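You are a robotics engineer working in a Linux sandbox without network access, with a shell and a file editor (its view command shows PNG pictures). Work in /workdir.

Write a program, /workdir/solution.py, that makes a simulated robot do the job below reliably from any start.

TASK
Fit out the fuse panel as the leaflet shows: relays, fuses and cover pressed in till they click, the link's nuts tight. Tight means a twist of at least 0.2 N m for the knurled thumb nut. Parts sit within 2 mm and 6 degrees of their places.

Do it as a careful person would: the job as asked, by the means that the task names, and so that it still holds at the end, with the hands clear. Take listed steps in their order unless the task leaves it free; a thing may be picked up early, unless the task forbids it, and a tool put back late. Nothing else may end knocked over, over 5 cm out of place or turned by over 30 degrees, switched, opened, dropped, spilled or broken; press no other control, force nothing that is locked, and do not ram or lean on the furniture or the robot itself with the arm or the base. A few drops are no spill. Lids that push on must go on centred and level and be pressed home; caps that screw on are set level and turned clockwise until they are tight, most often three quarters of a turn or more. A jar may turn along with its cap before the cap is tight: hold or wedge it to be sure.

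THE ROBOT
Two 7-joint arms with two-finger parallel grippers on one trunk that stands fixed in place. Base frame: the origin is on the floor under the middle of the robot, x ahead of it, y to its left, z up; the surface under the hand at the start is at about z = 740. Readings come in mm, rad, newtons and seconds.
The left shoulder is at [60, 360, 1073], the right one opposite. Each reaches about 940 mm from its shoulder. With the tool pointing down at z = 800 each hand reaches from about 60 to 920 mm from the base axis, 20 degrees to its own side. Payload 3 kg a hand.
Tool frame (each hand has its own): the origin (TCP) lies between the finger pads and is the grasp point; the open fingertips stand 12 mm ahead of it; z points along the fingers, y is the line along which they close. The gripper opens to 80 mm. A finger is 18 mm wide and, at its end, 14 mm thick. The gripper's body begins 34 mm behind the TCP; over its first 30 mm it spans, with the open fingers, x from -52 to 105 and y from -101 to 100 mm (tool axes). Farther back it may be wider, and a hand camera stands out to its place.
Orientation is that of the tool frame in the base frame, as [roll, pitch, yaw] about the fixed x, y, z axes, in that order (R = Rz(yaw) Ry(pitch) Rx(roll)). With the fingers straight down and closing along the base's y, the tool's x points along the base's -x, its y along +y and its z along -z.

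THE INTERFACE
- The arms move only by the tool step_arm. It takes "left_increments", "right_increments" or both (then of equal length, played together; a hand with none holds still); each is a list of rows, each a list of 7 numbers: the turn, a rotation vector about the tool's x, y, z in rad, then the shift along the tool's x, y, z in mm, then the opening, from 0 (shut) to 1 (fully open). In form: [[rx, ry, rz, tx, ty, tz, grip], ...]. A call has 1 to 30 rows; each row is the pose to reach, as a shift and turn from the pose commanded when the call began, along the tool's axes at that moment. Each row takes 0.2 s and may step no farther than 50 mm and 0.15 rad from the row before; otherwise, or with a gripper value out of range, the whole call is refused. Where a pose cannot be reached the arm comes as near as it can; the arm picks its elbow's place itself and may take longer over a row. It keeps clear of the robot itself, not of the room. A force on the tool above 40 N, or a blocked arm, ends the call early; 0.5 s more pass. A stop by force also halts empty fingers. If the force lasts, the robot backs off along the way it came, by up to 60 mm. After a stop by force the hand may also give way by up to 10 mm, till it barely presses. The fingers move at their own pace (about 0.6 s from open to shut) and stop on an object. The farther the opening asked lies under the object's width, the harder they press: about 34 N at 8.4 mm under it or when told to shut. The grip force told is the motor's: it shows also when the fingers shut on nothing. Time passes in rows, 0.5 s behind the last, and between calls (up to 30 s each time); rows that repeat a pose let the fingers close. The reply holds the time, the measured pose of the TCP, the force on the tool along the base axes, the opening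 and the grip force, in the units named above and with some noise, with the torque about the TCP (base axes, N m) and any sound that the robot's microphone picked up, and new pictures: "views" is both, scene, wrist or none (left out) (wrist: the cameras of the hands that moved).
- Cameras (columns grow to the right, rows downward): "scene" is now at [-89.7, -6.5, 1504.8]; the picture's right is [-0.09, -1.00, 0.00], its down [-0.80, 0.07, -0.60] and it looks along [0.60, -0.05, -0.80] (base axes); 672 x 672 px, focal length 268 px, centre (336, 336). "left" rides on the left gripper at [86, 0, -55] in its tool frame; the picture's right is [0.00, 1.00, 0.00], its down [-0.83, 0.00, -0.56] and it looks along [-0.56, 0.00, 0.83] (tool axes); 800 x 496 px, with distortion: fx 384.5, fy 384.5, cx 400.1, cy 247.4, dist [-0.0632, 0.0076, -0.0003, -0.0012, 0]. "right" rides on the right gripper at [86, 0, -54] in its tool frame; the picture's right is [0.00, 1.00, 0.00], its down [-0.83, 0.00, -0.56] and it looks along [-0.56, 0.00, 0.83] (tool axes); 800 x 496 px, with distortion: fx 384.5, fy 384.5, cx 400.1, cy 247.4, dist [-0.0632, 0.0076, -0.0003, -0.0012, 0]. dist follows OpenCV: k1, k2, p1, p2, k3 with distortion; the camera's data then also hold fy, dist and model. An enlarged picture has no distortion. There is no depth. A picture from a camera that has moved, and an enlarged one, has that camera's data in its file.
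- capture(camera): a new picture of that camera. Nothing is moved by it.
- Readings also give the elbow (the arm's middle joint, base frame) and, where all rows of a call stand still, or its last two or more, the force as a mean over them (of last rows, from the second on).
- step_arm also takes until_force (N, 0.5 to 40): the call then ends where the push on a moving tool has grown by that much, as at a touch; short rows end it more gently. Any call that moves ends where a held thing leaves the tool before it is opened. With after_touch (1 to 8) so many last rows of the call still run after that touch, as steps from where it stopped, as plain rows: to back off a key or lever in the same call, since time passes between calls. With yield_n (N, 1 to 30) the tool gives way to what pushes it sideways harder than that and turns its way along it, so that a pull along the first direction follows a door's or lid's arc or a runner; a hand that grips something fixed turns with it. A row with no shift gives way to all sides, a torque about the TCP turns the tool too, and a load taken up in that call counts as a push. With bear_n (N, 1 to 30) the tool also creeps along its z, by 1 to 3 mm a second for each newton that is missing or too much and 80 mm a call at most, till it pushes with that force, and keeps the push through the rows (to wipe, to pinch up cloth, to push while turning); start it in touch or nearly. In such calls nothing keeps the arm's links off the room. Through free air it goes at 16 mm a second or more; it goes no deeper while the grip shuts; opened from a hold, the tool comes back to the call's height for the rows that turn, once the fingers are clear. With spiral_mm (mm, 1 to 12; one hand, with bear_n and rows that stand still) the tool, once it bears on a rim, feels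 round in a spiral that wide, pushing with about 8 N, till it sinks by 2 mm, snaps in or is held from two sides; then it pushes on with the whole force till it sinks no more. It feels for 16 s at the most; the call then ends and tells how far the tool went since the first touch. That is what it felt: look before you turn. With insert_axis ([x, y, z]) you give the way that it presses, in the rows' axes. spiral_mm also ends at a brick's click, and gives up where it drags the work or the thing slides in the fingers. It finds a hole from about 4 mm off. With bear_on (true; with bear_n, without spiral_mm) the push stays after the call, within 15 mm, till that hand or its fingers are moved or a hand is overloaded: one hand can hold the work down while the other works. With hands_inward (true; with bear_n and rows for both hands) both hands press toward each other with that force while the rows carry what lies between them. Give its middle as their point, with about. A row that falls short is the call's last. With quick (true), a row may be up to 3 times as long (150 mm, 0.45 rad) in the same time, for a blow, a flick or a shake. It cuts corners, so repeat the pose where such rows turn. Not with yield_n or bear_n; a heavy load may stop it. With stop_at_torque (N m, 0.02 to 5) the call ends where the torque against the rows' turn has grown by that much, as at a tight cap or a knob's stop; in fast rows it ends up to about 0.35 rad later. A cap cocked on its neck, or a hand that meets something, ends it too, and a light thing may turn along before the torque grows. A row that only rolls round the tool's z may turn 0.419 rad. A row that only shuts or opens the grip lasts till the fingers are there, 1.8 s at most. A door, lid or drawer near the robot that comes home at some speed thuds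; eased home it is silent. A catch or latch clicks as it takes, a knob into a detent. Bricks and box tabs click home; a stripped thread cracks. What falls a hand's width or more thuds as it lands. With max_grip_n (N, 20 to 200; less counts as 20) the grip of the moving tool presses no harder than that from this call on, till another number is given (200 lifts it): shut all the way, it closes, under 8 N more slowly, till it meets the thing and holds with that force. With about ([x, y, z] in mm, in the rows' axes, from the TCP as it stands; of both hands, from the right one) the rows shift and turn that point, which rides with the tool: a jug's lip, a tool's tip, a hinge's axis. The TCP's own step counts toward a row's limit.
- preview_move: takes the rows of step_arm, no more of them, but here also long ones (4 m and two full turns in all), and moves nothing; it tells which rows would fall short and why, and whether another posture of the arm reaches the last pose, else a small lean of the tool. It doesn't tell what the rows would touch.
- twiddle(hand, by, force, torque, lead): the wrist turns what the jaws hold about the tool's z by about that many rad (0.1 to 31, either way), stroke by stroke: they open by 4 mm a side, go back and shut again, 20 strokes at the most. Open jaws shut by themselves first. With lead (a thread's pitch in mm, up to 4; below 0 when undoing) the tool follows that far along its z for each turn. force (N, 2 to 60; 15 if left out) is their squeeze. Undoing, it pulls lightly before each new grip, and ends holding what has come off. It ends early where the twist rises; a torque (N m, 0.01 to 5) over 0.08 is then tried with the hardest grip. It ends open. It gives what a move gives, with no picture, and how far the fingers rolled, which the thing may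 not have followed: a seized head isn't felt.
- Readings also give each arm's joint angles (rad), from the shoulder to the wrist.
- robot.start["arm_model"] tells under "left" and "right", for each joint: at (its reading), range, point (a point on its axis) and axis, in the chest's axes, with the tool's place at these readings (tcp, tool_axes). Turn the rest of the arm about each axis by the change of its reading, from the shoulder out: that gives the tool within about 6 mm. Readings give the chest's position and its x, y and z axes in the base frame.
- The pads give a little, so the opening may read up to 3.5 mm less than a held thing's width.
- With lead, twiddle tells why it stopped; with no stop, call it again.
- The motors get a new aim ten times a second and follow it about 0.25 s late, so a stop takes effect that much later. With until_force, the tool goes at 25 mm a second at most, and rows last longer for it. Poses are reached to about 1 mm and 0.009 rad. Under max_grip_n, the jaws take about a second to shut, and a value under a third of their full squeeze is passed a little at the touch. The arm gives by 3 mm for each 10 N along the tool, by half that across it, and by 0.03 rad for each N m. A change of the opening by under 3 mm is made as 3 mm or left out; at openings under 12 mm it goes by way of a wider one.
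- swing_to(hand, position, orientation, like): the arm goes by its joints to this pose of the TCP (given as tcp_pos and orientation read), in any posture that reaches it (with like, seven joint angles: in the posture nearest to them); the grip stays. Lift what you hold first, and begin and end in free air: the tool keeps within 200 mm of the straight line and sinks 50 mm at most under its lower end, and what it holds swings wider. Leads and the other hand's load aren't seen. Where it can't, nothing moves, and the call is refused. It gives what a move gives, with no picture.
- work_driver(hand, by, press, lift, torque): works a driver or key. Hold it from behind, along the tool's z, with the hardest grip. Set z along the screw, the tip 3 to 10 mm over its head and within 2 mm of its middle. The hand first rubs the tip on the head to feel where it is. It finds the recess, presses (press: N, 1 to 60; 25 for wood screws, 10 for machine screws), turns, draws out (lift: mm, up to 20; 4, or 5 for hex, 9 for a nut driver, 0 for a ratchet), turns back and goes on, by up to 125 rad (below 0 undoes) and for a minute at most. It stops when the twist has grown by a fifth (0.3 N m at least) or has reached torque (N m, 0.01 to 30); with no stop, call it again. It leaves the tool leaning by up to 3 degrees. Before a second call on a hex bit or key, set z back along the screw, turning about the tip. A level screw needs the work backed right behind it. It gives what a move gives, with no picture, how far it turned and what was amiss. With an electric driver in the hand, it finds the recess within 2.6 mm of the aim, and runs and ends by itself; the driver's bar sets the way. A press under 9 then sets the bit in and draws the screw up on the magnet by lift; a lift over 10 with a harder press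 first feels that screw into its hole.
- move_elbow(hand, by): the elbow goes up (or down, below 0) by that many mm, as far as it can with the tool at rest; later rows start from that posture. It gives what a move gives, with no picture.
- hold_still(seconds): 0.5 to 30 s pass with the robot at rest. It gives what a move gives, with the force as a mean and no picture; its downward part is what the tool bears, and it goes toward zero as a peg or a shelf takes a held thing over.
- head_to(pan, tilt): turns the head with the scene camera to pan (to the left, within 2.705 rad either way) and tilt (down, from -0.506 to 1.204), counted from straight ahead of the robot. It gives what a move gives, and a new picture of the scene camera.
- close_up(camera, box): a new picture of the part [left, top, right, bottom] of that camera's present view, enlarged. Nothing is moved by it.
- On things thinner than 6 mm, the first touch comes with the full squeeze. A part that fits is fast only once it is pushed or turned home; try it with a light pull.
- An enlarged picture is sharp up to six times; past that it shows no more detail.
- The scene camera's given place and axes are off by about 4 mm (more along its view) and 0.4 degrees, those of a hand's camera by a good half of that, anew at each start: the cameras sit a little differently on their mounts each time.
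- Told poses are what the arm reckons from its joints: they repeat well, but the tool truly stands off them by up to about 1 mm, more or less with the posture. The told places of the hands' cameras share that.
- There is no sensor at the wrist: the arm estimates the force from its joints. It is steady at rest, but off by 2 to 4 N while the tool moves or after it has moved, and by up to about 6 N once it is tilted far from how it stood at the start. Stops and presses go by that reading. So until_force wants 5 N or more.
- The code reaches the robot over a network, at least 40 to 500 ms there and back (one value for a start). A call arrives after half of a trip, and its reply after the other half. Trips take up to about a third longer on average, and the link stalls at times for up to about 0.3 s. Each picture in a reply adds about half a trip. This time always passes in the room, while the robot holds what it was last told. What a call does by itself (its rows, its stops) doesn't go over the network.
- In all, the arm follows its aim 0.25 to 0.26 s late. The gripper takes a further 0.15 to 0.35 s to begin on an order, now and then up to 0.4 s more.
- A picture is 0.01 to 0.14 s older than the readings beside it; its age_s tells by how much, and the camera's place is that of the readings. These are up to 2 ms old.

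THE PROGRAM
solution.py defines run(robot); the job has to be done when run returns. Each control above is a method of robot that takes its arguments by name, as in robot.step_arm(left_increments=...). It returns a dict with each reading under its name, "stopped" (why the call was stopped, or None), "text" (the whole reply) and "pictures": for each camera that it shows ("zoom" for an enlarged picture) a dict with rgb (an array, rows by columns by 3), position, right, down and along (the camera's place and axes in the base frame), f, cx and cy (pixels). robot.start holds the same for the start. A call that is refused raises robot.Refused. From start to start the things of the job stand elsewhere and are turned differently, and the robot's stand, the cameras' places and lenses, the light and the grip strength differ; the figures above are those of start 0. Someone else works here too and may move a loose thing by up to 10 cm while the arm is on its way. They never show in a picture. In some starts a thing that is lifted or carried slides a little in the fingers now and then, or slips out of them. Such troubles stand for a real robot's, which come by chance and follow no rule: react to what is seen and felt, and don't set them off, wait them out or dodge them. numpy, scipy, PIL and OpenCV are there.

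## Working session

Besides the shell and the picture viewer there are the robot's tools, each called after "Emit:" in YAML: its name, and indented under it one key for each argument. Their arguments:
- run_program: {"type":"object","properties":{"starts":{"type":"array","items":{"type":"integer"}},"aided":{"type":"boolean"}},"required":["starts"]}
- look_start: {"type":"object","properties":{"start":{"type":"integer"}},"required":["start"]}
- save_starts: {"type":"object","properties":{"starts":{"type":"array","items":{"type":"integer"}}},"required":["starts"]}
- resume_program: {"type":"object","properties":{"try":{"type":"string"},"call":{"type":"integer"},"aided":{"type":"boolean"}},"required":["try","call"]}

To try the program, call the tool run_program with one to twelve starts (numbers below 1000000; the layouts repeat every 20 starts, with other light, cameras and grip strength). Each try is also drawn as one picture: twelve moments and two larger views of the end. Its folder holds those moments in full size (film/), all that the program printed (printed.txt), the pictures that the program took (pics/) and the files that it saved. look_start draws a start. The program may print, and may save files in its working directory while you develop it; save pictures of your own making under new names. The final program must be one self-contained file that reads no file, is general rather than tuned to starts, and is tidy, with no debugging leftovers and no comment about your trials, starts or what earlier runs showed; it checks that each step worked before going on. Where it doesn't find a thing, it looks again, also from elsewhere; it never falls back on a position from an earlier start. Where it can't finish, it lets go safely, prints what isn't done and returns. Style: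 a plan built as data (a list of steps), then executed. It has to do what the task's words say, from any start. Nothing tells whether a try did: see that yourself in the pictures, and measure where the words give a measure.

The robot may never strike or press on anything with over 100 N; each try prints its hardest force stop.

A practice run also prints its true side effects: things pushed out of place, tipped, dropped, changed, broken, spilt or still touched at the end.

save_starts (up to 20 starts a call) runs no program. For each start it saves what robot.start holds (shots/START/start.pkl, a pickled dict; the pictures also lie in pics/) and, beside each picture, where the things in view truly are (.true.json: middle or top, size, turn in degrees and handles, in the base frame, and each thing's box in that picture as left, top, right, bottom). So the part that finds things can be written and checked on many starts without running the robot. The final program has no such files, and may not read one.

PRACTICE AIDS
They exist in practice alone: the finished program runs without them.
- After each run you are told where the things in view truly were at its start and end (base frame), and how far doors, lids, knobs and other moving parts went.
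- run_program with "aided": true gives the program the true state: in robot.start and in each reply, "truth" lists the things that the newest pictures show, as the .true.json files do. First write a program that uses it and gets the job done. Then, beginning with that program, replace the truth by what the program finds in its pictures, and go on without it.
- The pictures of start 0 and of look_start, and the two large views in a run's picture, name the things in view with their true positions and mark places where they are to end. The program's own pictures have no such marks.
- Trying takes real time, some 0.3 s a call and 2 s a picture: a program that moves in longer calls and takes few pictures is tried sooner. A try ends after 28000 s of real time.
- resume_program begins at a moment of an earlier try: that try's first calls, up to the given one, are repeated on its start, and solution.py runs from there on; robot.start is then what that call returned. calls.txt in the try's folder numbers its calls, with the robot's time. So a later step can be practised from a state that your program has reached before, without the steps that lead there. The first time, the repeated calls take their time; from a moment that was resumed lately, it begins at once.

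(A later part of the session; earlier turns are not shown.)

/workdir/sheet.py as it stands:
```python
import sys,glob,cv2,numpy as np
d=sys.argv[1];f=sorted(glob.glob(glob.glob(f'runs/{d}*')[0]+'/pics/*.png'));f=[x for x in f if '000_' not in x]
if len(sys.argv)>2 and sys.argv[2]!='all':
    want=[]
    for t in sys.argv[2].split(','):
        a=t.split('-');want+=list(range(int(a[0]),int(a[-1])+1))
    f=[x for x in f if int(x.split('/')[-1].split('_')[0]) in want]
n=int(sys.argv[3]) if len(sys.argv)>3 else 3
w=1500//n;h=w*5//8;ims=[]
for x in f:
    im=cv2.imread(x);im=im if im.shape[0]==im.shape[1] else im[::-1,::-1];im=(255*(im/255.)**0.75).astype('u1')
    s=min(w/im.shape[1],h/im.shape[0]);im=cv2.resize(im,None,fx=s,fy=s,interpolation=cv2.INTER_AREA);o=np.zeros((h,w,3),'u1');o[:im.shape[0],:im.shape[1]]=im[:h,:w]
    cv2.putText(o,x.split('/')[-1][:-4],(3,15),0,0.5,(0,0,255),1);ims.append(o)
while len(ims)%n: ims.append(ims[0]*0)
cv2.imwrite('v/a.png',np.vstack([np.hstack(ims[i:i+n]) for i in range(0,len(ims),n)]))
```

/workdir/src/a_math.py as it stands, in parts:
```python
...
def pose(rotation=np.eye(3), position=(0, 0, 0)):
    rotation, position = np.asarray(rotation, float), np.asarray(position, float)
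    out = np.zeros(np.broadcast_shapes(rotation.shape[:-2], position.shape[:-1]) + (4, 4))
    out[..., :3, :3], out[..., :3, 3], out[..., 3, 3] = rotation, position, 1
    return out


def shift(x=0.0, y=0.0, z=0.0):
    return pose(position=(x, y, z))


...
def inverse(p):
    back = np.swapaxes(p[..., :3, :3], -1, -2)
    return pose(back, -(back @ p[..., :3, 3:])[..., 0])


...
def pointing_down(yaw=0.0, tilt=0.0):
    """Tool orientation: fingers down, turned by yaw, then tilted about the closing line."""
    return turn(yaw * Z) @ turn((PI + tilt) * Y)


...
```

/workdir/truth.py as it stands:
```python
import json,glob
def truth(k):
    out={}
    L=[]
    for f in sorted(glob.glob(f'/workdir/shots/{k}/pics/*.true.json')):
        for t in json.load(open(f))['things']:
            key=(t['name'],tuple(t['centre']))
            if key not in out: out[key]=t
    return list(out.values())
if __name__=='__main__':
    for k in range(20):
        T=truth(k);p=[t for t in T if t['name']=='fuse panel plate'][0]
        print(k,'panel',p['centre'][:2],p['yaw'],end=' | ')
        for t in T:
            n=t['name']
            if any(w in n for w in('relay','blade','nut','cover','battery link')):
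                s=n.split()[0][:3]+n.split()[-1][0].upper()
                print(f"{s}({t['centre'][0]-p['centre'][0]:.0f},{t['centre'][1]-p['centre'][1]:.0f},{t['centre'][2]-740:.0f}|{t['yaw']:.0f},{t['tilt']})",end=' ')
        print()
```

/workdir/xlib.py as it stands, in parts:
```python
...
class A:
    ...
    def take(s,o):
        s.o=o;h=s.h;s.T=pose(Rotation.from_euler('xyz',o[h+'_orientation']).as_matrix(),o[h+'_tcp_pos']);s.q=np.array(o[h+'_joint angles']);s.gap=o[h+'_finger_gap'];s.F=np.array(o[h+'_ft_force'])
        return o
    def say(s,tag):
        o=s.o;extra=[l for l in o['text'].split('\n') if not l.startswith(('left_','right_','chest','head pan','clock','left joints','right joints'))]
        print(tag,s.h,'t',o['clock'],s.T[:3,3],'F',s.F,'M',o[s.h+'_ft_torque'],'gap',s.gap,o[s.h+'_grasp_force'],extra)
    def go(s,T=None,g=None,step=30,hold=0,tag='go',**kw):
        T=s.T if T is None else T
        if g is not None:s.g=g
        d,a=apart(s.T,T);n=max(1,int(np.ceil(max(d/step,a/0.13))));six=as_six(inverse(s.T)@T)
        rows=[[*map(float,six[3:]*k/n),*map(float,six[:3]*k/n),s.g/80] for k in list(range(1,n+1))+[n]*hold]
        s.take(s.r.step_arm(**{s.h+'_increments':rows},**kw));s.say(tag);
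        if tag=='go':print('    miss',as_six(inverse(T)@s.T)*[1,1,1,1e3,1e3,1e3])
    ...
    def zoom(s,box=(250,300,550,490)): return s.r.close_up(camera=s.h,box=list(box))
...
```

```bash
cd /workdir && grep -v "^plan\|^swing\|^    q" runs/009_start16/printed.txt | cut -c1-220 ; python sheet.py 009 all 4
```

```text
go left t 5.3 [ 507.9  214.4 1072.9] F [ 0.6  0.3 -1. ] M [0.04, 0.06, 0.08] gap 38.4 0.1 []
    miss [ 0.1 -0.1 -0.   0.   0.   0. ]
go left t 9.3 [638.3 152.7 785.3] F [ 1.6 -1.5  0.3] M [0.18, 0.2, 0.08] gap 38.4 0.1 []
    miss [-0.3  -0.3  -0.3   1.59 -4.   -1.59]
shut left t 10.7 [638.2 152.9 785.3] F [ 2.  -1.6  0.4] M [0.18, 0.24, 0.07] gap 27.1 39.2 []
go left t 11.8 [637.8 153.1 844.3] F [ 1.9  1.2 -3.1] M [0.06, 0.2, 0.11] gap 27.1 39.1 []
    miss [ 0.2   0.1   0.7   1.59 -2.   -1.59]
go left t 15.9 [ 629.  -100.9  805.1] F [ 0.4 -0.5 -1.1] M [-0.05, -0.05, 0.12] gap 27.1 38.9 []
    miss [ 0.   -0.1  -0.1   0.41  5.   -0.59]
down left t 18.8 [ 629.8 -101.7  796.3] F [1.5 0.  1.8] M [0.02, 0.13, 0.02] gap 27.1 39.0 ["stopped in row 9 (left hand): the force on the tool changed by as much as was asked; the commanded pose now lies on the row's l
bear12 left t 21.1 [ 629.7 -101.9  792.6] F [ 0.2  0.6 11.2] M [0.0, 0.11, 0.11] gap 27.1 39.0 []
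bear20 left t 23.4 [ 629.9 -102.1  791.4] F [-0.8  0.3 19.5] M [0.12, 0.06, 0.11] gap 27.1 39.0 []
bear25 left t 25.7 [ 629.8 -102.   791.4] F [-0.4  1.  24.2] M [0.09, 0.08, 0.12] gap 27.1 39.5 []
bear30 left t 28.5 [ 629.6 -102.   791.1] F [-0.5  2.2 30. ] M [0.13, 0.03, 0.14] gap 27.1 39.5 []
bear1 left t 31.5 [ 629.3 -101.3  791.9] F [1.7 0.1 1.1] M [0.14, 0.15, 0.09] gap 27.1 39.3 []
pull left t 33.5 [ 629.2 -101.4  797.3] F [ 0.  -0.7  0.3] M [0.2, -0.12, 0.11] gap 27.1 38.9 []
bear1 left t 35.8 [ 629.  -101.4  796.9] F [ 0.3 -1.1  0.6] M [0.17, -0.14, 0.11] gap 27.1 39.0 []
open left t 37.1 [ 628.8 -101.2  795.6] F [-0.1 -1.2 -1.2] M [0.14, -0.12, 0.11] gap 38.2 0.2 []
go left t 39.2 [ 628.5 -102.1  855.8] F [ 2.3  0.5 -2. ] M [-0.14, 0.2, 0.22] gap 38.2 0.0 []
    miss [ 0.29 -0.91 -0.18  0.    0.    0.  ]
go left t 40.8 [ 628.5 -102.   855.8] F [ 2.2  0.5 -2.1] M [-0.14, 0.19, 0.23] gap 0.0 29.4 []
    miss [ 0.   0.1 -0.   0.   0.   0. ]
down left t 44.0 [ 629.3 -101.8  807.2] F [ 1.4 -0.2 -1.5] M [0.06, 0.1, -0.03] gap 0.0 29.8 ["stopped in row 12 (left hand): the force on the tool changed by as much as was asked; the commanded pose now lies on the row'
bear30 left t 46.7 [ 629.8 -102.2  803. ] F [ 0.2  2.4 30.5] M [0.13, 0.05, -0.02] gap 0.0 30.1 []
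go left t 48.0 [627.5 -99.9 863.4] F [ 0.4  0.6 -1.8] M [-0.01, -0.02, 0.02] gap 0.0 29.5 []
    miss [ 2.55  2.32 19.57 -8.18 18.99  2.05]
go right t 52.3 [ 400.1 -300.1  950.3] F [ 2.1  0.6 -0.1] M [0.12, 0.18, -0.06] gap 58.1 0.1 []
    miss [-0.43 -0.46 -0.3  -1.19  2.   -0.  ]
go right t 56.8 [ 658.8 -393.7  773.2] F [1.3 0.3 2.3] M [-0.03, 0.15, 0.09] gap 58.1 0.0 []
    miss [ 0.24  0.27 -0.2  -0.59 -4.   -0.58]
shut right t 58.6 [ 658.4 -394.4  772.9] F [2.2 0.  1.5] M [-0.02, 0.27, -0.01] gap 43.2 38.6 []
go right t 60.0 [ 658.6 -393.8  832.4] F [ 1.1  1.  -1.8] M [-0.08, 0.06, 0.02] gap 43.2 39.2 []
    miss [ 0.42  0.15  0.6  -0.59  2.   -1.58]
go right t 63.8 [552.8 -53.1 821.3] F [ 1.7 -0.6  0.5] M [-0.01, 0.21, 0.1] gap 43.2 38.9 []
    miss [ 0.1   0.2   0.7   1.59 -3.   -3.79]
down right t 68.4 [553.4 -53.2 793.6] F [1.1 0.2 1. ] M [0.08, 0.26, 0.04] gap 43.2 39.0 ["stopped in row 17 (right hand): the force on the tool changed by as much as was asked; the commanded pose now lies on the row's l
bear12 right t 70.7 [552.2 -53.9 787.1] F [-2.  -2.1 10.9] M [0.08, -0.01, 0.05] gap 43.2 39.0 []
bear20 right t 73.0 [552.1 -54.3 786.2] F [ 1.1 -0.6 19.5] M [0.12, 0.16, 0.06] gap 43.2 38.7 ['heard: snap']
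bear25 right t 75.4 [552.1 -54.3 786.2] F [-0.2 -0.1 25.7] M [0.1, 0.22, 0.05] gap 43.2 39.0 []
bear30 right t 78.1 [552.1 -54.3 786.2] F [ 0.7 -0.9 29.1] M [0.02, 0.26, 0.06] gap 43.2 39.0 []
bear1 right t 81.2 [552.1 -54.3 786.2] F [-1.2  0.4  2.3] M [0.11, 0.3, 0.03] gap 43.2 38.8 []
pull right t 83.1 [552.1 -54.3 786.2] F [-0.4  2.2 -5.7] M [0.16, 0.24, 0.03] gap 43.2 39.1 []
bear1 right t 85.4 [552.1 -54.3 786.2] F [2.  0.2 1.2] M [0.12, 0.34, 0.05] gap 43.2 38.7 []
open right t 86.7 [552.  -54.3 786.1] F [1.  0.3 0.7] M [0.07, 0.19, 0.02] gap 58.1 0.0 []
go right t 88.1 [551.9 -54.7 866.1] F [ 0.8  0.5 -1.3] M [-0.02, 0.01, -0.07] gap 58.1 0.0 []
    miss [0.4 0.1 0.  0.  0.  0. ]
```

View /workdir/v/a.png

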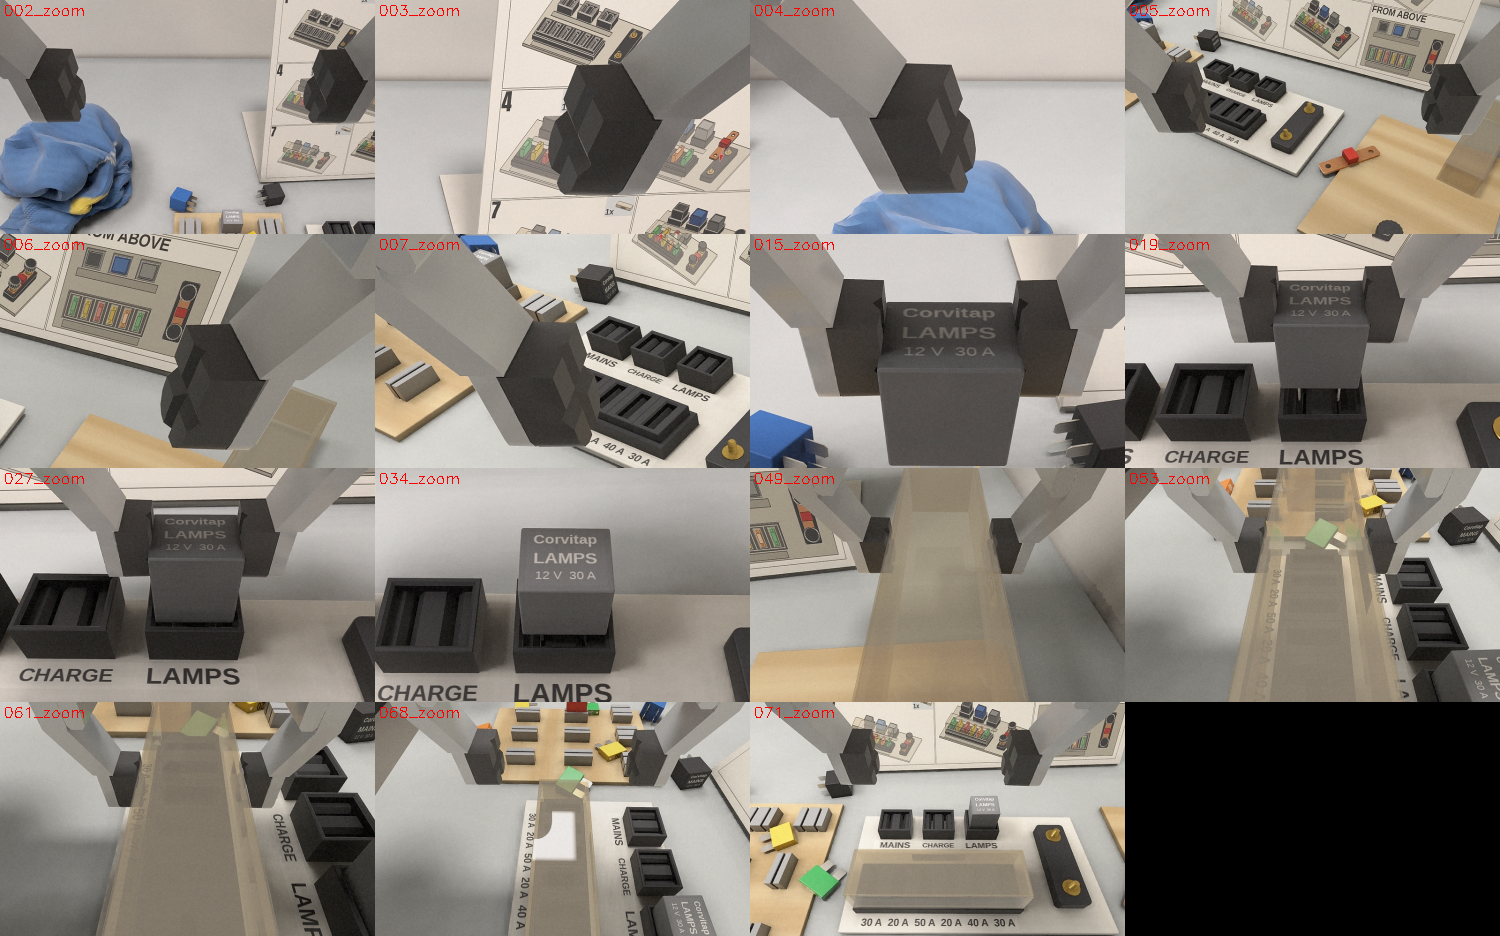

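```bash
cd /workdir && sed -n '14,36p' runs/009_start16/calls.txt | tr '\n' ';'; cat > e5.py <<'EOF'
def bear(A_,n,rows=15,**kw):
    A_.take(A_.r.step_arm(**{A_.h+'_increments':[[0,0,0,0,0,0,A_.g/80]]*rows},bear_n=n,**kw));A_.say('bear%d'%n)
def run(robot):
    L=A(robot,'left');L.g=0;L.say('start')
    for k in range(12):
        L.take(robot.step_arm(left_increments=[[0,0,0,0,0,1,0]]*3));L.say('push')
        if L.o['stopped']:break
    L.zoom((200,200,600,490))
    bear(L,1,10,yield_n=2)
    L.go(g=38,tag='open');L.go(shift(z=60)@L.T);L.zoom((250,150,550,340))
EOF
cat src/a_math.py src/d_chain.py xlib.py e5.py > solution.py
```

```text
14 14.8 s swing_to;15 15.9 s step_arm;16 16.1 s close_up;17 18.8 s step_arm;18 21.1 s step_arm;19 23.4 s step_arm;20 25.7 s step_arm;21 28.5 s step_arm;22 28.7 s close_up;23 31.5 s step_arm;24 33.5 s step_arm;25 35.8 s step_arm;26 37.1 s step_arm;27 39.2 s step_arm;28 39.4 s close_up;29 40.8 s step_arm;30 44.0 s step_arm;31 46.7 s step_arm;32 48.0 s step_arm;33 50.9 s swing_to;34 52.3 s step_arm;35 54.7 s swing_to;36 56.8 s step_arm;
```

Emit:
resume_program:
  try: "009_start16"
  call: 21
  aided: true

```text
start 16: the program ran to its end; ended at 43 s after 11 calls; force stops 1, the hardest at 42 N; side effects: none; picture: runs/010_start16/film.png
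truly, at the start (base frame, mm): copper battery link middle [564.0, -261.0, 752.0], turned 53.0 degrees; black plug-in relay middle [700.0, 84.0, 752.0], turned 12.0 degrees; blue plug-in relay middle [686.0, 223.0, 755.0], turned 157.0 degrees; grey plug-in relay middle [638.0, 153.0, 766.0], turned -90.0 degrees; green blade fuse middle [591.0, 236.0, 750.0], turned 84.0 degrees; yellow blade fuse middle [494.0, 232.0, 750.0], turned 77.0 degrees; red blade fuse middle [570.0, 203.0, 764.0], turned -90.0 degrees; yellow blade fuse middle [611.0, 126.0, 750.0], turned 104.0 degrees; orange blade fuse middle [433.0, 163.0, 745.0], turned -180.0 degrees; green blade fuse middle [565.0, 61.0, 748.0], turned -90.0 degrees; knurled thumb nut middle [480.0, -340.0, 757.0], turned 174.0 degrees; knurled thumb nut middle [498.0, -482.0, 751.0], turned 99.0 degrees; clear fuse cover middle [659.0, -394.0, 761.0], turned -7.0 degrees; link parts board middle [555.0, -348.0, 743.0], turned -93.0 degrees; fuse rack board middle [560.0, 153.0, 750.0], turned -90.0 degrees; fuse panel plate middle [580.0, -90.0, 755.0], turned -90.0 degrees
truly, at the end (base frame, mm): copper battery link middle [564.0, -261.0, 752.0], turned 53.0 degrees; black plug-in relay middle [700.0, 84.0, 752.0], turned 12.0 degrees; blue plug-in relay middle [686.0, 223.0, 755.0], turned 157.0 degrees; grey plug-in relay middle [629.0, -102.0, 773.0], turned -90.0 degrees; green blade fuse middle [591.0, 236.0, 750.0], turned 87.0 degrees; yellow blade fuse middle [494.0, 232.0, 750.0], turned 78.0 degrees; red blade fuse middle [570.0, 203.0, 764.0], turned -90.0 degrees; yellow blade fuse middle [611.0, 126.0, 750.0], turned 110.0 degrees; orange blade fuse middle [433.0, 163.0, 745.0], turned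 -180.0 degrees; green blade fuse middle [565.0, 61.0, 748.0], turned -90.0 degrees; knurled thumb nut middle [480.0, -340.0, 757.0], turned 174.0 degrees; knurled thumb nut middle [498.0, -482.0, 751.0], turned 99.0 degrees; clear fuse cover middle [659.0, -394.0, 761.0], turned -7.0 degrees; fuse panel plate middle [580.0, -90.0, 755.0], turned -90.0 degrees; fuse panel leaflet middle [841.0, -111.0, 873.0], turned -87.0 degrees; link parts board middle [555.0, -348.0, 743.0], turned -93.0 degrees
start left t 28.5 [ 629.6 -101.8  791.2] F [-0.5  2.2 30. ] M [0.13, 0.03, 0.14] gap 27.1 39.1 []
push left t 29.8 [ 629.5 -101.8  791.2] F [-1.6  3.  32.3] M [0.18, 0.05, 0.14] gap 27.1 39.2 []
push left t 31.1 [ 629.5 -101.8  791.2] F [-2.3  3.7 34.1] M [0.2, 0.07, 0.12] gap 27.1 39.1 []
push left t 32.4 [ 629.5 -101.9  791.1] F [-3.2  4.3 35.9] M [0.22, 0.07, 0.13] gap 27.1 39.4 []
push left t 33.8 [ 629.4 -101.9  791.1] F [-4.   5.  37.7] M [0.23, 0.08, 0.11] gap 27.1 39.2 []
push left t 35.1 [ 629.4 -101.9  791.1] F [-5.   5.7 39.5] M [0.25, 0.07, 0.1] gap 27.1 39.1 []
push left t 36.3 [ 629.6 -101.9  791.6] F [-0.4  2.1  6. ] M [0.03, 0.32, 0.02] gap 26.9 39.1 ['stops so far: 1, the hardest at 42 N', 'stopped in row 3 (left hand): the force on the tool passed its limit at 42 N (the readings are from after the stop); the commanded pose is now the measured one']
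bear1 left t 39.4 [ 629.4 -102.   791.9] F [2.  0.3 0.9] M [0.01, 0.22, 0.03] gap 27.1 38.8 ['stops so far: 1, the hardest at 42 N']
open left t 40.7 [ 629.3 -101.9  791.9] F [ 0.7  0.1 -0.3] M [0.0, 0.12, 0.08] gap 38.2 0.0 ['stops so far: 1, the hardest at 42 N']
go left t 42.6 [ 630.  -103.1  851.8] F [ 1.2  0.1 -2.6] M [0.04, 0.12, 0.01] gap 38.2 0.1 ['stops so far: 1, the hardest at 42 N']
    miss [-0.7  -1.2   0.12  0.    3.   -0.02]
```

```bash
cd /workdir && cut -c1-260 runs/010*/printed.txt; python sheet.py 010 all 2
```

```text
start left t 28.5 [ 629.6 -101.8  791.2] F [-0.5  2.2 30. ] M [0.13, 0.03, 0.14] gap 27.1 39.1 []
push left t 29.8 [ 629.5 -101.8  791.2] F [-1.6  3.  32.3] M [0.18, 0.05, 0.14] gap 27.1 39.2 []
push left t 31.1 [ 629.5 -101.8  791.2] F [-2.3  3.7 34.1] M [0.2, 0.07, 0.12] gap 27.1 39.1 []
push left t 32.4 [ 629.5 -101.9  791.1] F [-3.2  4.3 35.9] M [0.22, 0.07, 0.13] gap 27.1 39.4 []
push left t 33.8 [ 629.4 -101.9  791.1] F [-4.   5.  37.7] M [0.23, 0.08, 0.11] gap 27.1 39.2 []
push left t 35.1 [ 629.4 -101.9  791.1] F [-5.   5.7 39.5] M [0.25, 0.07, 0.1] gap 27.1 39.1 []
push left t 36.3 [ 629.6 -101.9  791.6] F [-0.4  2.1  6. ] M [0.03, 0.32, 0.02] gap 26.9 39.1 ['stops so far: 1, the hardest at 42 N', 'stopped in row 3 (left hand): the force on the tool passed its limit at 42 N (the readings are from after the stop); the com
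bear1 left t 39.4 [ 629.4 -102.   791.9] F [2.  0.3 0.9] M [0.01, 0.22, 0.03] gap 27.1 38.8 ['stops so far: 1, the hardest at 42 N']
open left t 40.7 [ 629.3 -101.9  791.9] F [ 0.7  0.1 -0.3] M [0.0, 0.12, 0.08] gap 38.2 0.0 ['stops so far: 1, the hardest at 42 N']
go left t 42.6 [ 630.  -103.1  851.8] F [ 1.2  0.1 -2.6] M [0.04, 0.12, 0.01] gap 38.2 0.1 ['stops so far: 1, the hardest at 42 N']
    miss [-0.7  -1.2   0.12  0.    3.   -0.02]
```

View /workdir/v/a.png

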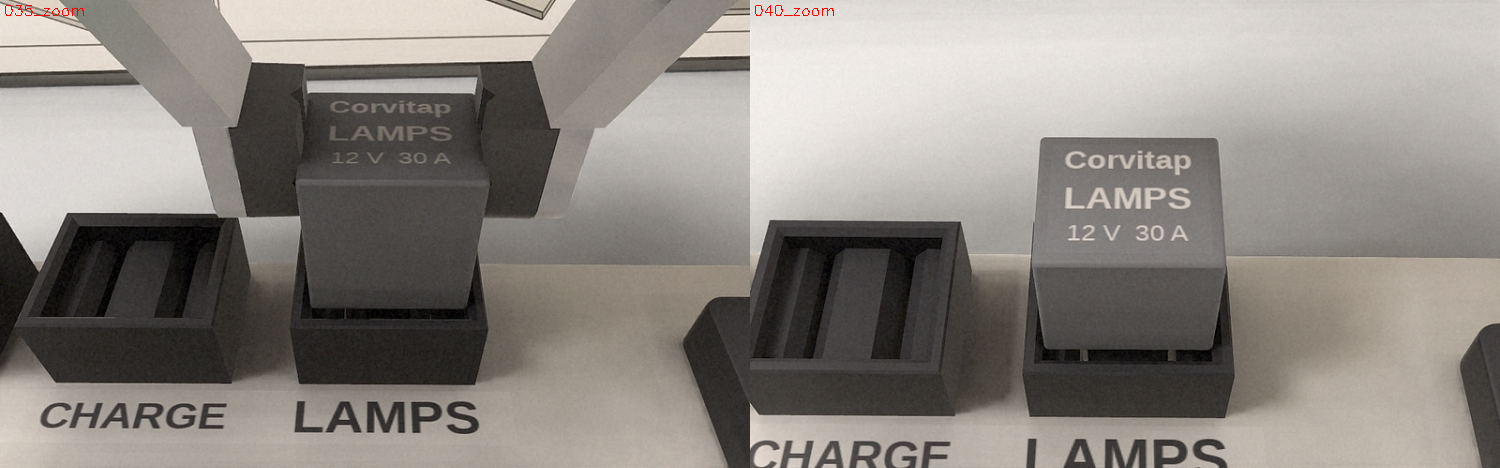

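```bash
cd /workdir && cat > e5.py <<'EOF'
def bear(A_,n,rows=15,**kw):
    A_.take(A_.r.step_arm(**{A_.h+'_increments':[[0,0,0,0,0,0,A_.g/80]]*rows},bear_n=n,**kw));A_.say('bear%d'%n)
def run(robot):
    L=A(robot,'left');L.g=0;L.say('start')
    bear(L,30,5,spiral_mm=3)
    L.zoom((200,200,600,490))
    bear(L,30,10,yield_n=2)
    bear(L,1,10,yield_n=2)
    L.go(g=38,tag='open');L.go(shift(z=60)@L.T);L.zoom((250,150,550,340))
EOF
cat src/a_math.py src/d_chain.py xlib.py e5.py > solution.py
```

```text
(no output)
```

Emit:
resume_program:
  try: "009_start16"
  call: 18
  aided: true

```text
start 16: the program ran to its end; ended at 45 s after 7 calls; force stops 0; side effects: none; picture: runs/011_start16/film.png
truly, at the start (base frame, mm): copper battery link middle [564.0, -261.0, 752.0], turned 53.0 degrees; black plug-in relay middle [700.0, 84.0, 752.0], turned 12.0 degrees; blue plug-in relay middle [686.0, 223.0, 755.0], turned 157.0 degrees; grey plug-in relay middle [638.0, 153.0, 766.0], turned -90.0 degrees; green blade fuse middle [591.0, 236.0, 750.0], turned 84.0 degrees; yellow blade fuse middle [494.0, 232.0, 750.0], turned 77.0 degrees; red blade fuse middle [570.0, 203.0, 764.0], turned -90.0 degrees; yellow blade fuse middle [611.0, 126.0, 750.0], turned 104.0 degrees; orange blade fuse middle [433.0, 163.0, 745.0], turned -180.0 degrees; green blade fuse middle [565.0, 61.0, 748.0], turned -90.0 degrees; knurled thumb nut middle [480.0, -340.0, 757.0], turned 174.0 degrees; knurled thumb nut middle [498.0, -482.0, 751.0], turned 99.0 degrees; clear fuse cover middle [659.0, -394.0, 761.0], turned -7.0 degrees; link parts board middle [555.0, -348.0, 743.0], turned -93.0 degrees; fuse rack board middle [560.0, 153.0, 750.0],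 turned -90.0 degrees; fuse panel plate middle [580.0, -90.0, 755.0], turned -90.0 degrees
truly, at the end (base frame, mm): copper battery link middle [564.0, -261.0, 752.0], turned 53.0 degrees; black plug-in relay middle [700.0, 84.0, 752.0], turned 12.0 degrees; blue plug-in relay middle [686.0, 223.0, 755.0], turned 157.0 degrees; grey plug-in relay middle [629.0, -102.0, 772.0], turned -90.0 degrees; green blade fuse middle [591.0, 236.0, 750.0], turned 87.0 degrees; yellow blade fuse middle [494.0, 232.0, 750.0], turned 78.0 degrees; red blade fuse middle [570.0, 203.0, 764.0], turned -90.0 degrees; yellow blade fuse middle [611.0, 126.0, 750.0], turned 110.0 degrees; orange blade fuse middle [433.0, 163.0, 745.0], turned -180.0 degrees; green blade fuse middle [565.0, 61.0, 748.0], turned -90.0 degrees; knurled thumb nut middle [480.0, -340.0, 757.0], turned 174.0 degrees; knurled thumb nut middle [498.0, -482.0, 751.0], turned 99.0 degrees; clear fuse cover middle [659.0, -394.0, 761.0], turned -7.0 degrees; fuse panel plate middle [580.0, -90.0, 755.0], turned -90.0 degrees; fuse panel leaflet middle [841.0, -111.0, 873.0], turned -87.0 degrees; link parts board middle [555.0, -348.0, 743.0], turned -93.0 degrees
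start left t 21.1 [ 629.7 -101.9  792.6] F [ 0.2  0.6 11.2] M [0.0, 0.11, 0.11] gap 27.1 39.1 []
bear30 left t 34.9 [ 630.3 -102.   791.9] F [ 0.1 -1.9 -0.3] M [0.23, 0.08, 0.06] gap 27.1 39.4 ['the left tool went since the first touch: [0.5, -0.1, -0.6]', 'stopped in row 5 (left hand): it sank and bears again, or is held from two sides; the commanded pose is now the measured one']
bear30 left t 38.0 [ 630.1 -102.1  791.3] F [-2.2  0.  30.8] M [0.28, -0.06, 0.02] gap 27.1 38.7 []
bear1 left t 40.7 [ 630.2 -102.   791.4] F [ 2.1 -1.7  1.4] M [0.15, -0.02, 0.07] gap 27.1 38.5 []
open left t 43.6 [ 629.6 -102.9  791.4] F [ 0.5 -0.1 -2.7] M [0.13, 0.06, 0.0] gap 38.2 0.1 []
go left t 44.8 [ 628.3 -102.6  849.6] F [ 0.5 -0.9 -3.2] M [0.14, 0.1, 0.12] gap 38.2 0.0 []
    miss [1.29 0.3  1.81 0.   0.   0.  ]
```

```bash
cd /workdir && cat > e5.py <<'EOF'
def bear(A_,n,rows=15,**kw):
    A_.take(A_.r.step_arm(**{A_.h+'_increments':[[0,0,0,0,0,0,A_.g/80]]*rows},bear_n=n,**kw));A_.say('bear%d'%n)
def run(robot):
    L=A(robot,'left');L.g=0;L.say('start')
    for dx,dy in ((-2.5,0),(-1.7,0),(-1,0),(0,0),(-0.5,0)):
        G=shift(628+dx,-102+dy,800)@pointing_down(0)
        L.go(G);L.go(G)
        L.go(shift(z=-5)@G,step=1,tag='down')
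        bear(L,10,8,yield_n=2)
        bear(L,30,10,yield_n=2)
        done='snap' in L.o['text']
        bear(L,1,10,yield_n=2)
        if done:break
        L.go(shift(z=8)@L.T,step=2,tag='up')
    L.go(shift(z=4)@L.T,step=1,tag='pull',hold=2);bear(L,1,8,yield_n=2)
    L.go(g=38,tag='open');L.go(shift(z=60)@L.T);L.zoom((250,150,550,340))
EOF
cat src/a_math.py src/d_chain.py xlib.py e5.py > solution.py
```

```text
(no output)
```

Emit:
resume_program:
  try: "009_start16"
  call: 15
  aided: true

```text
start 16: the program ran to its end; ended at 48 s after 18 calls; force stops 1, the hardest at 40 N; side effects: none; picture: runs/012_start16/film.png
truly, at the start (base frame, mm): copper battery link middle [564.0, -261.0, 752.0], turned 53.0 degrees; black plug-in relay middle [700.0, 84.0, 752.0], turned 12.0 degrees; blue plug-in relay middle [686.0, 223.0, 755.0], turned 157.0 degrees; grey plug-in relay middle [638.0, 153.0, 766.0], turned -90.0 degrees; green blade fuse middle [591.0, 236.0, 750.0], turned 84.0 degrees; yellow blade fuse middle [494.0, 232.0, 750.0], turned 77.0 degrees; red blade fuse middle [570.0, 203.0, 764.0], turned -90.0 degrees; yellow blade fuse middle [611.0, 126.0, 750.0], turned 104.0 degrees; orange blade fuse middle [433.0, 163.0, 745.0], turned -180.0 degrees; green blade fuse middle [565.0, 61.0, 748.0], turned -90.0 degrees; knurled thumb nut middle [480.0, -340.0, 757.0], turned 174.0 degrees; knurled thumb nut middle [498.0, -482.0, 751.0], turned 99.0 degrees; clear fuse cover middle [659.0, -394.0, 761.0], turned -7.0 degrees; link parts board middle [555.0, -348.0, 743.0], turned -93.0 degrees; fuse rack board middle [560.0, 153.0, 750.0], turned -90.0 degrees; fuse panel plate middle [580.0, -90.0, 755.0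], turned -90.0 degrees
truly, at the end (base frame, mm): copper battery link middle [564.0, -261.0, 752.0], turned 53.0 degrees; black plug-in relay middle [700.0, 84.0, 752.0], turned 12.0 degrees; blue plug-in relay middle [686.0, 223.0, 755.0], turned 157.0 degrees; grey plug-in relay middle [628.0, -102.0, 768.0], turned -90.0 degrees; green blade fuse middle [591.0, 236.0, 750.0], turned 87.0 degrees; yellow blade fuse middle [494.0, 232.0, 750.0], turned 78.0 degrees; red blade fuse middle [570.0, 203.0, 764.0], turned -90.0 degrees; yellow blade fuse middle [611.0, 126.0, 750.0], turned 110.0 degrees; orange blade fuse middle [433.0, 163.0, 745.0], turned -180.0 degrees; green blade fuse middle [565.0, 61.0, 748.0], turned -90.0 degrees; knurled thumb nut middle [480.0, -340.0, 757.0], turned 174.0 degrees; knurled thumb nut middle [498.0, -482.0, 751.0], turned 99.0 degrees; clear fuse cover middle [659.0, -394.0, 761.0], turned -7.0 degrees; fuse panel plate middle [580.0, -90.0, 755.0], turned -90.0 degrees; fuse panel leaflet middle [841.0, -111.0, 873.0], turned -87.0 degrees; link parts board middle [555.0, -348.0, 743.0], turned -93.0 degrees
start left t 15.9 [ 629.1 -100.8  805.1] F [ 0.4 -0.5 -1.1] M [-0.05, -0.05, 0.12] gap 27.1 38.8 []
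go left t 17.6 [ 625.5 -102.5  800.4] F [ 2.   0.8 -2.3] M [-0.13, -0.1, 0.16] gap 27.1 38.7 []
    miss [ 0.   -0.5  -0.4   0.59  2.   -1.59]
go left t 18.5 [ 625.3 -102.8  800.3] F [ 0.7  0.1 -0.5] M [-0.11, 0.06, 0.05] gap 27.1 39.1 []
    miss [ 0.2  -0.8  -0.3   1.6  -2.99  6.6 ]
down left t 20.4 [ 625.6 -101.5  794.2] F [ 0.3 -1.7  0.3] M [-0.02, -0.02, 0.19] gap 27.1 39.4 []
bear10 left t 22.7 [ 626.2 -101.7  792. ] F [ 0.9 -1.1  9.2] M [-0.04, 0.25, 0.09] gap 27.1 39.1 []
bear30 left t 25.5 [ 627.2 -101.8  791.7] F [ 1.6  0.6 28.8] M [-0.14, 0.44, 0.06] gap 27.1 38.7 []
bear1 left t 28.2 [ 625.8 -101.7  792.4] F [ 0.2 -2.5  1.1] M [-0.13, 0.14, 0.14] gap 27.1 38.6 []
up left t 29.9 [ 625.7 -100.8  798.8] F [ 0.  -1.2 -1.7] M [0.16, 0.0, 0.08] gap 27.1 39.3 []
go left t 30.8 [ 626.5 -101.9  800. ] F [ 2.4 -1.1 -1.9] M [0.06, 0.27, 0.07] gap 27.1 39.1 []
    miss [-0.2   0.1   0.    5.59 -5.   -0.58]
go left t 31.9 [ 626.4 -103.1  800.7] F [ 2.  -1.4 -2.6] M [0.14, 0.27, 0.12] gap 27.1 38.9 []
    miss [-0.1  -1.1  -0.7  -3.59  2.   -1.59]
down left t 33.8 [ 625.8 -101.4  794.2] F [ 0.9 -0.5 -2. ] M [0.03, 0.11, 0.08] gap 27.1 39.0 []
bear10 left t 36.1 [ 627.7 -102.   790.7] F [ 3.2 -0.9  9. ] M [0.02, 0.26, 0.01] gap 27.1 39.5 []
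bear30 left t 37.5 [ 628.3 -101.9  787.3] F [0.4 0.4 1.1] M [0.21, 0.08, 0.05] gap 27.1 38.4 ['heard: snap', 'stops so far: 1, the hardest at 40 N', 'stopped in row 4 (left hand): the force on the tool passed its limit at 40 N (the readings are from after the stop); the commanded pose is now the measured one']
bear1 left t 40.2 [ 628.3 -101.9  787.3] F [ 1.  -0.2  0.1] M [0.18, 0.12, 0.06] gap 27.1 38.9 ['stops so far: 1, the hardest at 40 N']
pull left t 42.3 [ 628.5 -101.9  787.4] F [ 1.5 -1.1 -8.3] M [0.13, 0.11, 0.03] gap 27.1 38.3 ['stops so far: 1, the hardest at 40 N']
bear1 left t 44.6 [ 628.6 -101.8  787.4] F [ 1.8 -3.2  2.3] M [0.19, 0.1, 0.04] gap 27.1 38.5 ['stops so far: 1, the hardest at 40 N']
open left t 46.0 [ 627.5 -101.   785.5] F [ 0.7  0.2 -1. ] M [0.05, 0.08, 0.06] gap 38.2 0.1 ['stops so far: 1, the hardest at 40 N']
go left t 47.1 [ 627.3 -101.2  844.5] F [ 0.9 -0.9 -2.5] M [0.09, 0.05, 0.08] gap 38.2 0.2 ['stops so far: 1, the hardest at 40 N']
    miss [ 0.19 -0.2   1.    0.    0.    0.  ]
```

```bash
cd /workdir && cut -c1-200 runs/012*/printed.txt | grep -v miss
```

```text
start left t 15.9 [ 629.1 -100.8  805.1] F [ 0.4 -0.5 -1.1] M [-0.05, -0.05, 0.12] gap 27.1 38.8 []
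go left t 17.6 [ 625.5 -102.5  800.4] F [ 2.   0.8 -2.3] M [-0.13, -0.1, 0.16] gap 27.1 38.7 []
go left t 18.5 [ 625.3 -102.8  800.3] F [ 0.7  0.1 -0.5] M [-0.11, 0.06, 0.05] gap 27.1 39.1 []
down left t 20.4 [ 625.6 -101.5  794.2] F [ 0.3 -1.7  0.3] M [-0.02, -0.02, 0.19] gap 27.1 39.4 []
bear10 left t 22.7 [ 626.2 -101.7  792. ] F [ 0.9 -1.1  9.2] M [-0.04, 0.25, 0.09] gap 27.1 39.1 []
bear30 left t 25.5 [ 627.2 -101.8  791.7] F [ 1.6  0.6 28.8] M [-0.14, 0.44, 0.06] gap 27.1 38.7 []
bear1 left t 28.2 [ 625.8 -101.7  792.4] F [ 0.2 -2.5  1.1] M [-0.13, 0.14, 0.14] gap 27.1 38.6 []
up left t 29.9 [ 625.7 -100.8  798.8] F [ 0.  -1.2 -1.7] M [0.16, 0.0, 0.08] gap 27.1 39.3 []
go left t 30.8 [ 626.5 -101.9  800. ] F [ 2.4 -1.1 -1.9] M [0.06, 0.27, 0.07] gap 27.1 39.1 []
go left t 31.9 [ 626.4 -103.1  800.7] F [ 2.  -1.4 -2.6] M [0.14, 0.27, 0.12] gap 27.1 38.9 []
down left t 33.8 [ 625.8 -101.4  794.2] F [ 0.9 -0.5 -2. ] M [0.03, 0.11, 0.08] gap 27.1 39.0 []
bear10 left t 36.1 [ 627.7 -102.   790.7] F [ 3.2 -0.9  9. ] M [0.02, 0.26, 0.01] gap 27.1 39.5 []
bear30 left t 37.5 [ 628.3 -101.9  787.3] F [0.4 0.4 1.1] M [0.21, 0.08, 0.05] gap 27.1 38.4 ['heard: snap', 'stops so far: 1, the hardest at 40 N', 'stopped in row 4 (left hand): the force on the too
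bear1 left t 40.2 [ 628.3 -101.9  787.3] F [ 1.  -0.2  0.1] M [0.18, 0.12, 0.06] gap 27.1 38.9 ['stops so far: 1, the hardest at 40 N']
pull left t 42.3 [ 628.5 -101.9  787.4] F [ 1.5 -1.1 -8.3] M [0.13, 0.11, 0.03] gap 27.1 38.3 ['stops so far: 1, the hardest at 40 N']
bear1 left t 44.6 [ 628.6 -101.8  787.4] F [ 1.8 -3.2  2.3] M [0.19, 0.1, 0.04] gap 27.1 38.5 ['stops so far: 1, the hardest at 40 N']
open left t 46.0 [ 627.5 -101.   785.5] F [ 0.7  0.2 -1. ] M [0.05, 0.08, 0.06] gap 38.2 0.1 ['stops so far: 1, the hardest at 40 N']
go left t 47.1 [ 627.3 -101.2  844.5] F [ 0.9 -0.9 -2.5] M [0.09, 0.05, 0.08] gap 38.2 0.2 ['stops so far: 1, the hardest at 40 N']
```

```bash
cd /workdir
python - <<'EOF'
import cv2,numpy as np
ims=[cv2.imread(f'runs/009_start16/pics/00{k}_zoom.png') for k in (3,4,6,7)]
ims=[(255*(i/255.)**0.55).astype('u1') for i in ims]
print([i.shape for i in ims])
cv2.imwrite('v/a.png',np.vstack([np.hstack(ims[:2]),np.hstack(ims[2:])]))
EOF
cat runs/009_start16/pics/004_zoom.json
```

```text
[(499, 800, 3), (499, 800, 3), (499, 800, 3), (499, 800, 3)]
{"position": [422.2, 214.7, 1128.0], "right": [-0.0, 1.0, 0.0006], "down": [0.8271, -0.0003, 0.562], "along": [0.562, 0.0005, -0.8271], "f": 1069.9, "cx": -65.0, "cy": -231.4, "age_s": 0.035}
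```

View /workdir/v/a.png

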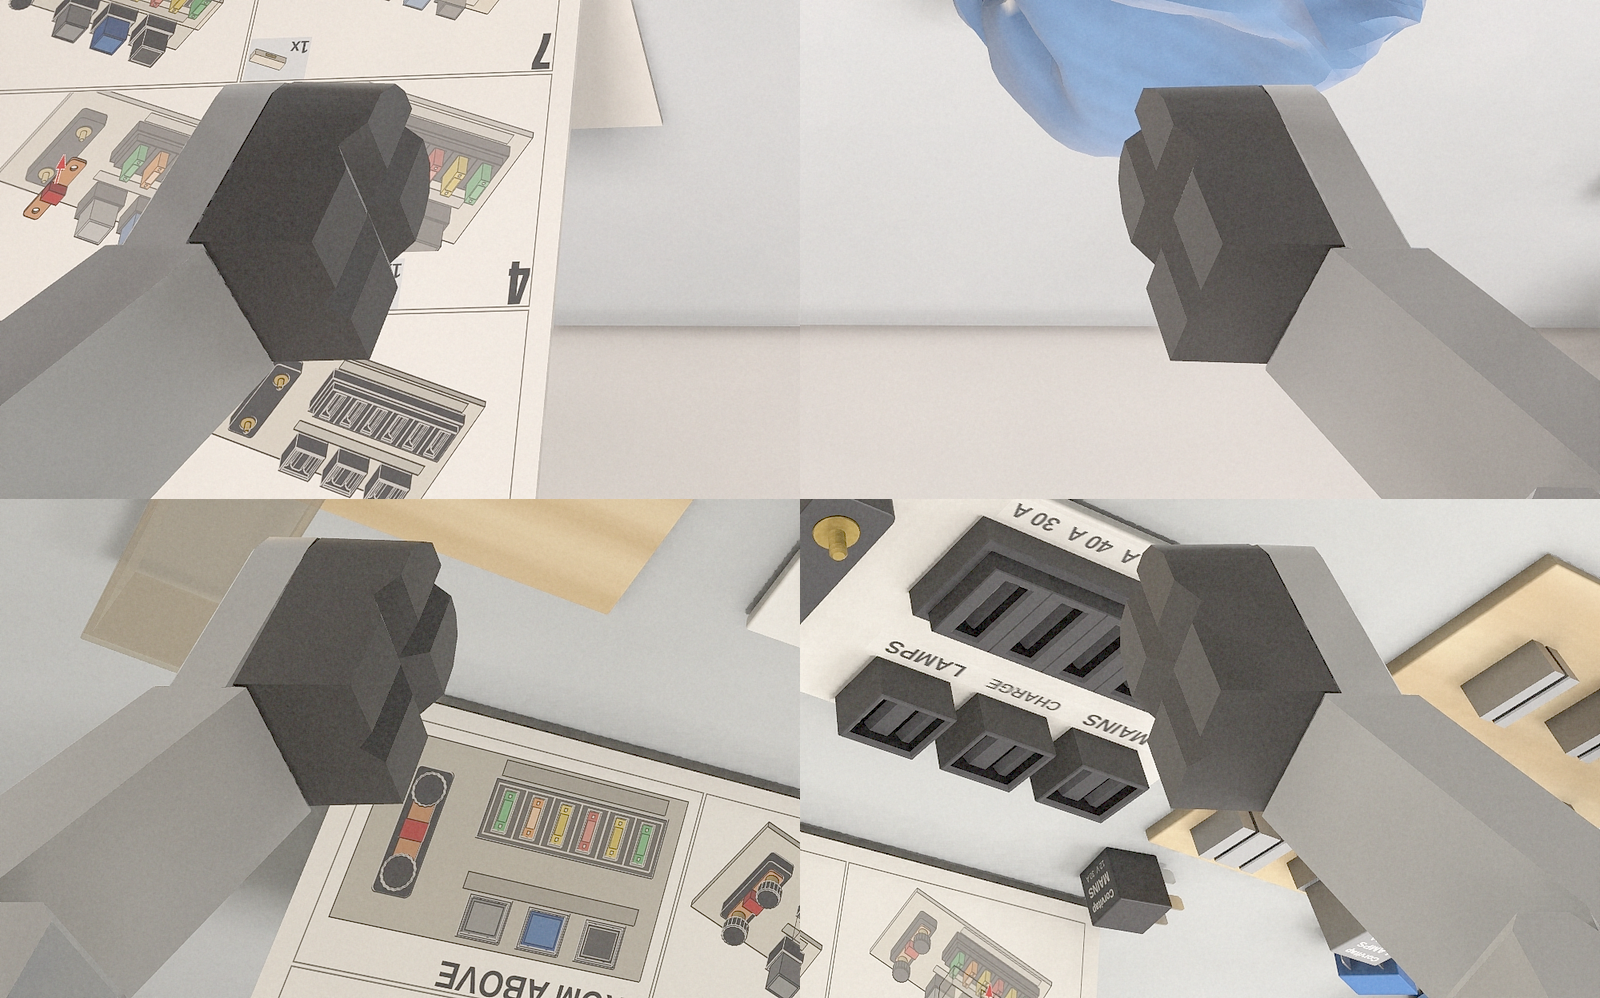

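```bash
cd /workdir
python - <<'EOF'
import pickle,numpy as np,json
exec(open('src/a_math.py').read())
s=pickle.load(open('shots/16/start.pkl','rb'))
print({k:(v if k!='rgb' else v.shape) for k,v in s['pictures']['left'].items()})
print({k:(v if k!='rgb' else v.shape) for k,v in s['pictures']['scene'].items()})
for k in range(20):
    t=pickle.load(open(f'shots/{k}/start.pkl','rb'));print(k,t['left_tcp_pos'],t['right_tcp_pos'],t['head pan, tilt'],t['chest position'],t['left_finger_gap'],round(t['pictures']['left']['f']))
# back-project finger corners
T=pose(Rotation.from_euler('xyz',s['left_orientation']).as_matrix(),s['left_tcp_pos'])
for n,pts in ((4,dict(A=(543,246,1),B=(461,86,1),C=(467,364,-1),D=(370,360,-1),E=(515,86,1),F=(611,248,1),G=(343,88,1))),(3,dict(A=(188,242,1),B=(274,86,1),C=(272,361,-1),D=(370,358,-1),E=(218,86,1),F=(120,246,1),G=(396,85,1)))):
    d=json.load(open(f'runs/009_start16/pics/00{n}_zoom.json'))
    C=inverse(T)@pose(np.c_[d['right'],d['down'],d['along']],d['position'])
    for k,(u,v,sx) in pts.items():
        r=C[:3,:3]@[(u-d['cx'])/d['f'],(v-d['cy'])/d['f'],1];t=(sx*8.75-C[0,3])/r[0];print(n,k,np.round(C[:3,3]+t*r,2))
EOF
```

```text
{'position': array([ 422.3,  214.8, 1128. ]), 'right': array([-2.e-04,  1.e+00,  6.e-04]), 'down': array([ 8.271e-01, -1.000e-04,  5.620e-01]), 'along': array([ 5.620e-01,  6.000e-04, -8.271e-01]), 'f': 384.5, 'cx': 400.1, 'cy': 247.4, 'fy': 384.5, 'dist': array([-0.0632,  0.0076, -0.0003, -0.0012,  0.    ]), 'model': 'radial', 'age_s': 0.029, 'rgb': (496, 800, 3)}
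{'position': array([ -83.8,  -20. , 1516.8]), 'right': array([-0.2405, -0.9706,  0.    ]), 'down': array([-0.6804,  0.1686, -0.7132]), 'along': array([ 0.6923, -0.1715, -0.7009]), 'f': 319.9, 'cx': 336.0, 'cy': 336.0, 'age_s': 0.025, 'rgb': (672, 672, 3)}
0 [502.4, 245.9, 1017.0] [500.0, -177.7, 1066.3] [-0.087, 0.929] [0.0, 0.1, 1073.0] 80.0 384
1 [685.1, 142.4, 1041.8] [488.4, -255.8, 1048.3] [-0.138, 0.691] [-0.0, 0.0, 1073.0] 80.0 384
2 [606.8, 211.8, 1047.9] [556.7, -320.4, 1073.8] [-0.08, 1.019] [-0.0, 0.2, 1073.1] 79.9 384
3 [556.0, 245.7, 1002.9] [542.9, -318.5, 1011.7] [-0.211, 0.901] [0.1, -0.1, 1072.9] 80.0 384
4 [511.1, 153.0, 1009.4] [537.7, -432.2, 1090.9] [-0.136, 0.773] [-0.1, 0.1, 1073.0] 80.0 384
5 [574.8, 226.1, 1082.1] [468.6, -212.6, 1070.8] [-0.056, 0.625] [-0.1, -0.2, 1073.0] 79.9 384
6 [482.3, 54.0, 1003.0] [456.5, -458.0, 982.0] [-0.347, 0.819] [0.0, 0.1, 1073.1] 80.0 384
7 [624.6, 294.8, 1077.2] [493.5, -270.1, 1001.3] [-0.239, 0.623] [0.0, -0.0, 1072.9] 80.0 384
8 [638.6, 189.4, 1038.2] [464.3, -256.4, 1009.3] [-0.058, 1.021] [-0.2, -0.0, 1073.0] 80.0 384
9 [557.1, 120.5, 996.6] [514.4, -292.1, 1041.3] [-0.131, 0.782] [-0.1, -0.0, 1073.0] 80.0 384
10 [546.8, 147.1, 1011.3] [482.2, -303.3, 1052.3] [-0.07, 0.586] [0.1, 0.1, 1073.1] 80.1 384
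11 [563.0, 236.1, 1069.0] [641.4, -254.7, 1062.5] [-0.087, 0.866] [0.0, -0.0, 1072.8] 79.9 384
12 [574.8, 214.1, 1067.5] [491.6, -329.3, 1080.9] [-0.052, 0.639] [-0.1, -0.1, 1072.9] 80.1 384
13 [555.4, 227.2, 982.7] [542.5, -312.3, 993.4] [-0.112, 0.698] [0.1, 0.0, 1072.9] 80.0 384
14 [548.6, 153.3, 1020.9] [641.0, -237.0, 1001.7] [-0.047, 0.716] [0.1, 0.2, 1073.0] 80.0 384
15 [393.6, 614.6, 986.6] [619.9, -261.2, 1083.0] [-0.239, 0.752] [0.1, -0.2, 1073.0] 80.1 384
16 [508.0, 214.5, 1072.9] [586.4, -366.6, 1026.0] [-0.243, 0.777] [-0.1, 0.2, 1073.0] 79.9 384
17 [559.3, 129.5, 1052.9] [475.8, -306.6, 1079.4] [-0.257, 0.709] [-0.0, -0.1, 1072.9] 80.0 384
18 [612.6, 217.5, 1014.9] [552.9, -248.1, 989.2] [-0.103, 0.88] [-0.1, -0.1, 1072.7] 80.0 384
19 [618.3, 197.5, 1090.8] [588.1, -291.5, 1058.3] [-0.176, 0.747] [0.0, 0.2, 1073.1] 79.9 384
4 A [ 8.75 47.27 -7.4 ]
4 B [ 8.75 47.16  7.93]
4 C [-8.75 46.24 -7.53]
4 D [-8.75 37.96 -7.19]
4 E [ 8.75 51.98  7.93]
4 F [ 8.75 52.45 -7.57]
4 G [ 8.75 36.56  7.71]
3 A [  8.75 -52.09  -6.95]
3 B [  8.75 -52.23   7.99]
3 C [ -8.75 -50.94  -7.1 ]
3 D [ -8.75 -42.58  -6.84]
3 E [  8.75 -57.2    7.99]
3 F [  8.75 -57.15  -7.28]
3 G [  8.75 -41.44   8.1 ]
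```

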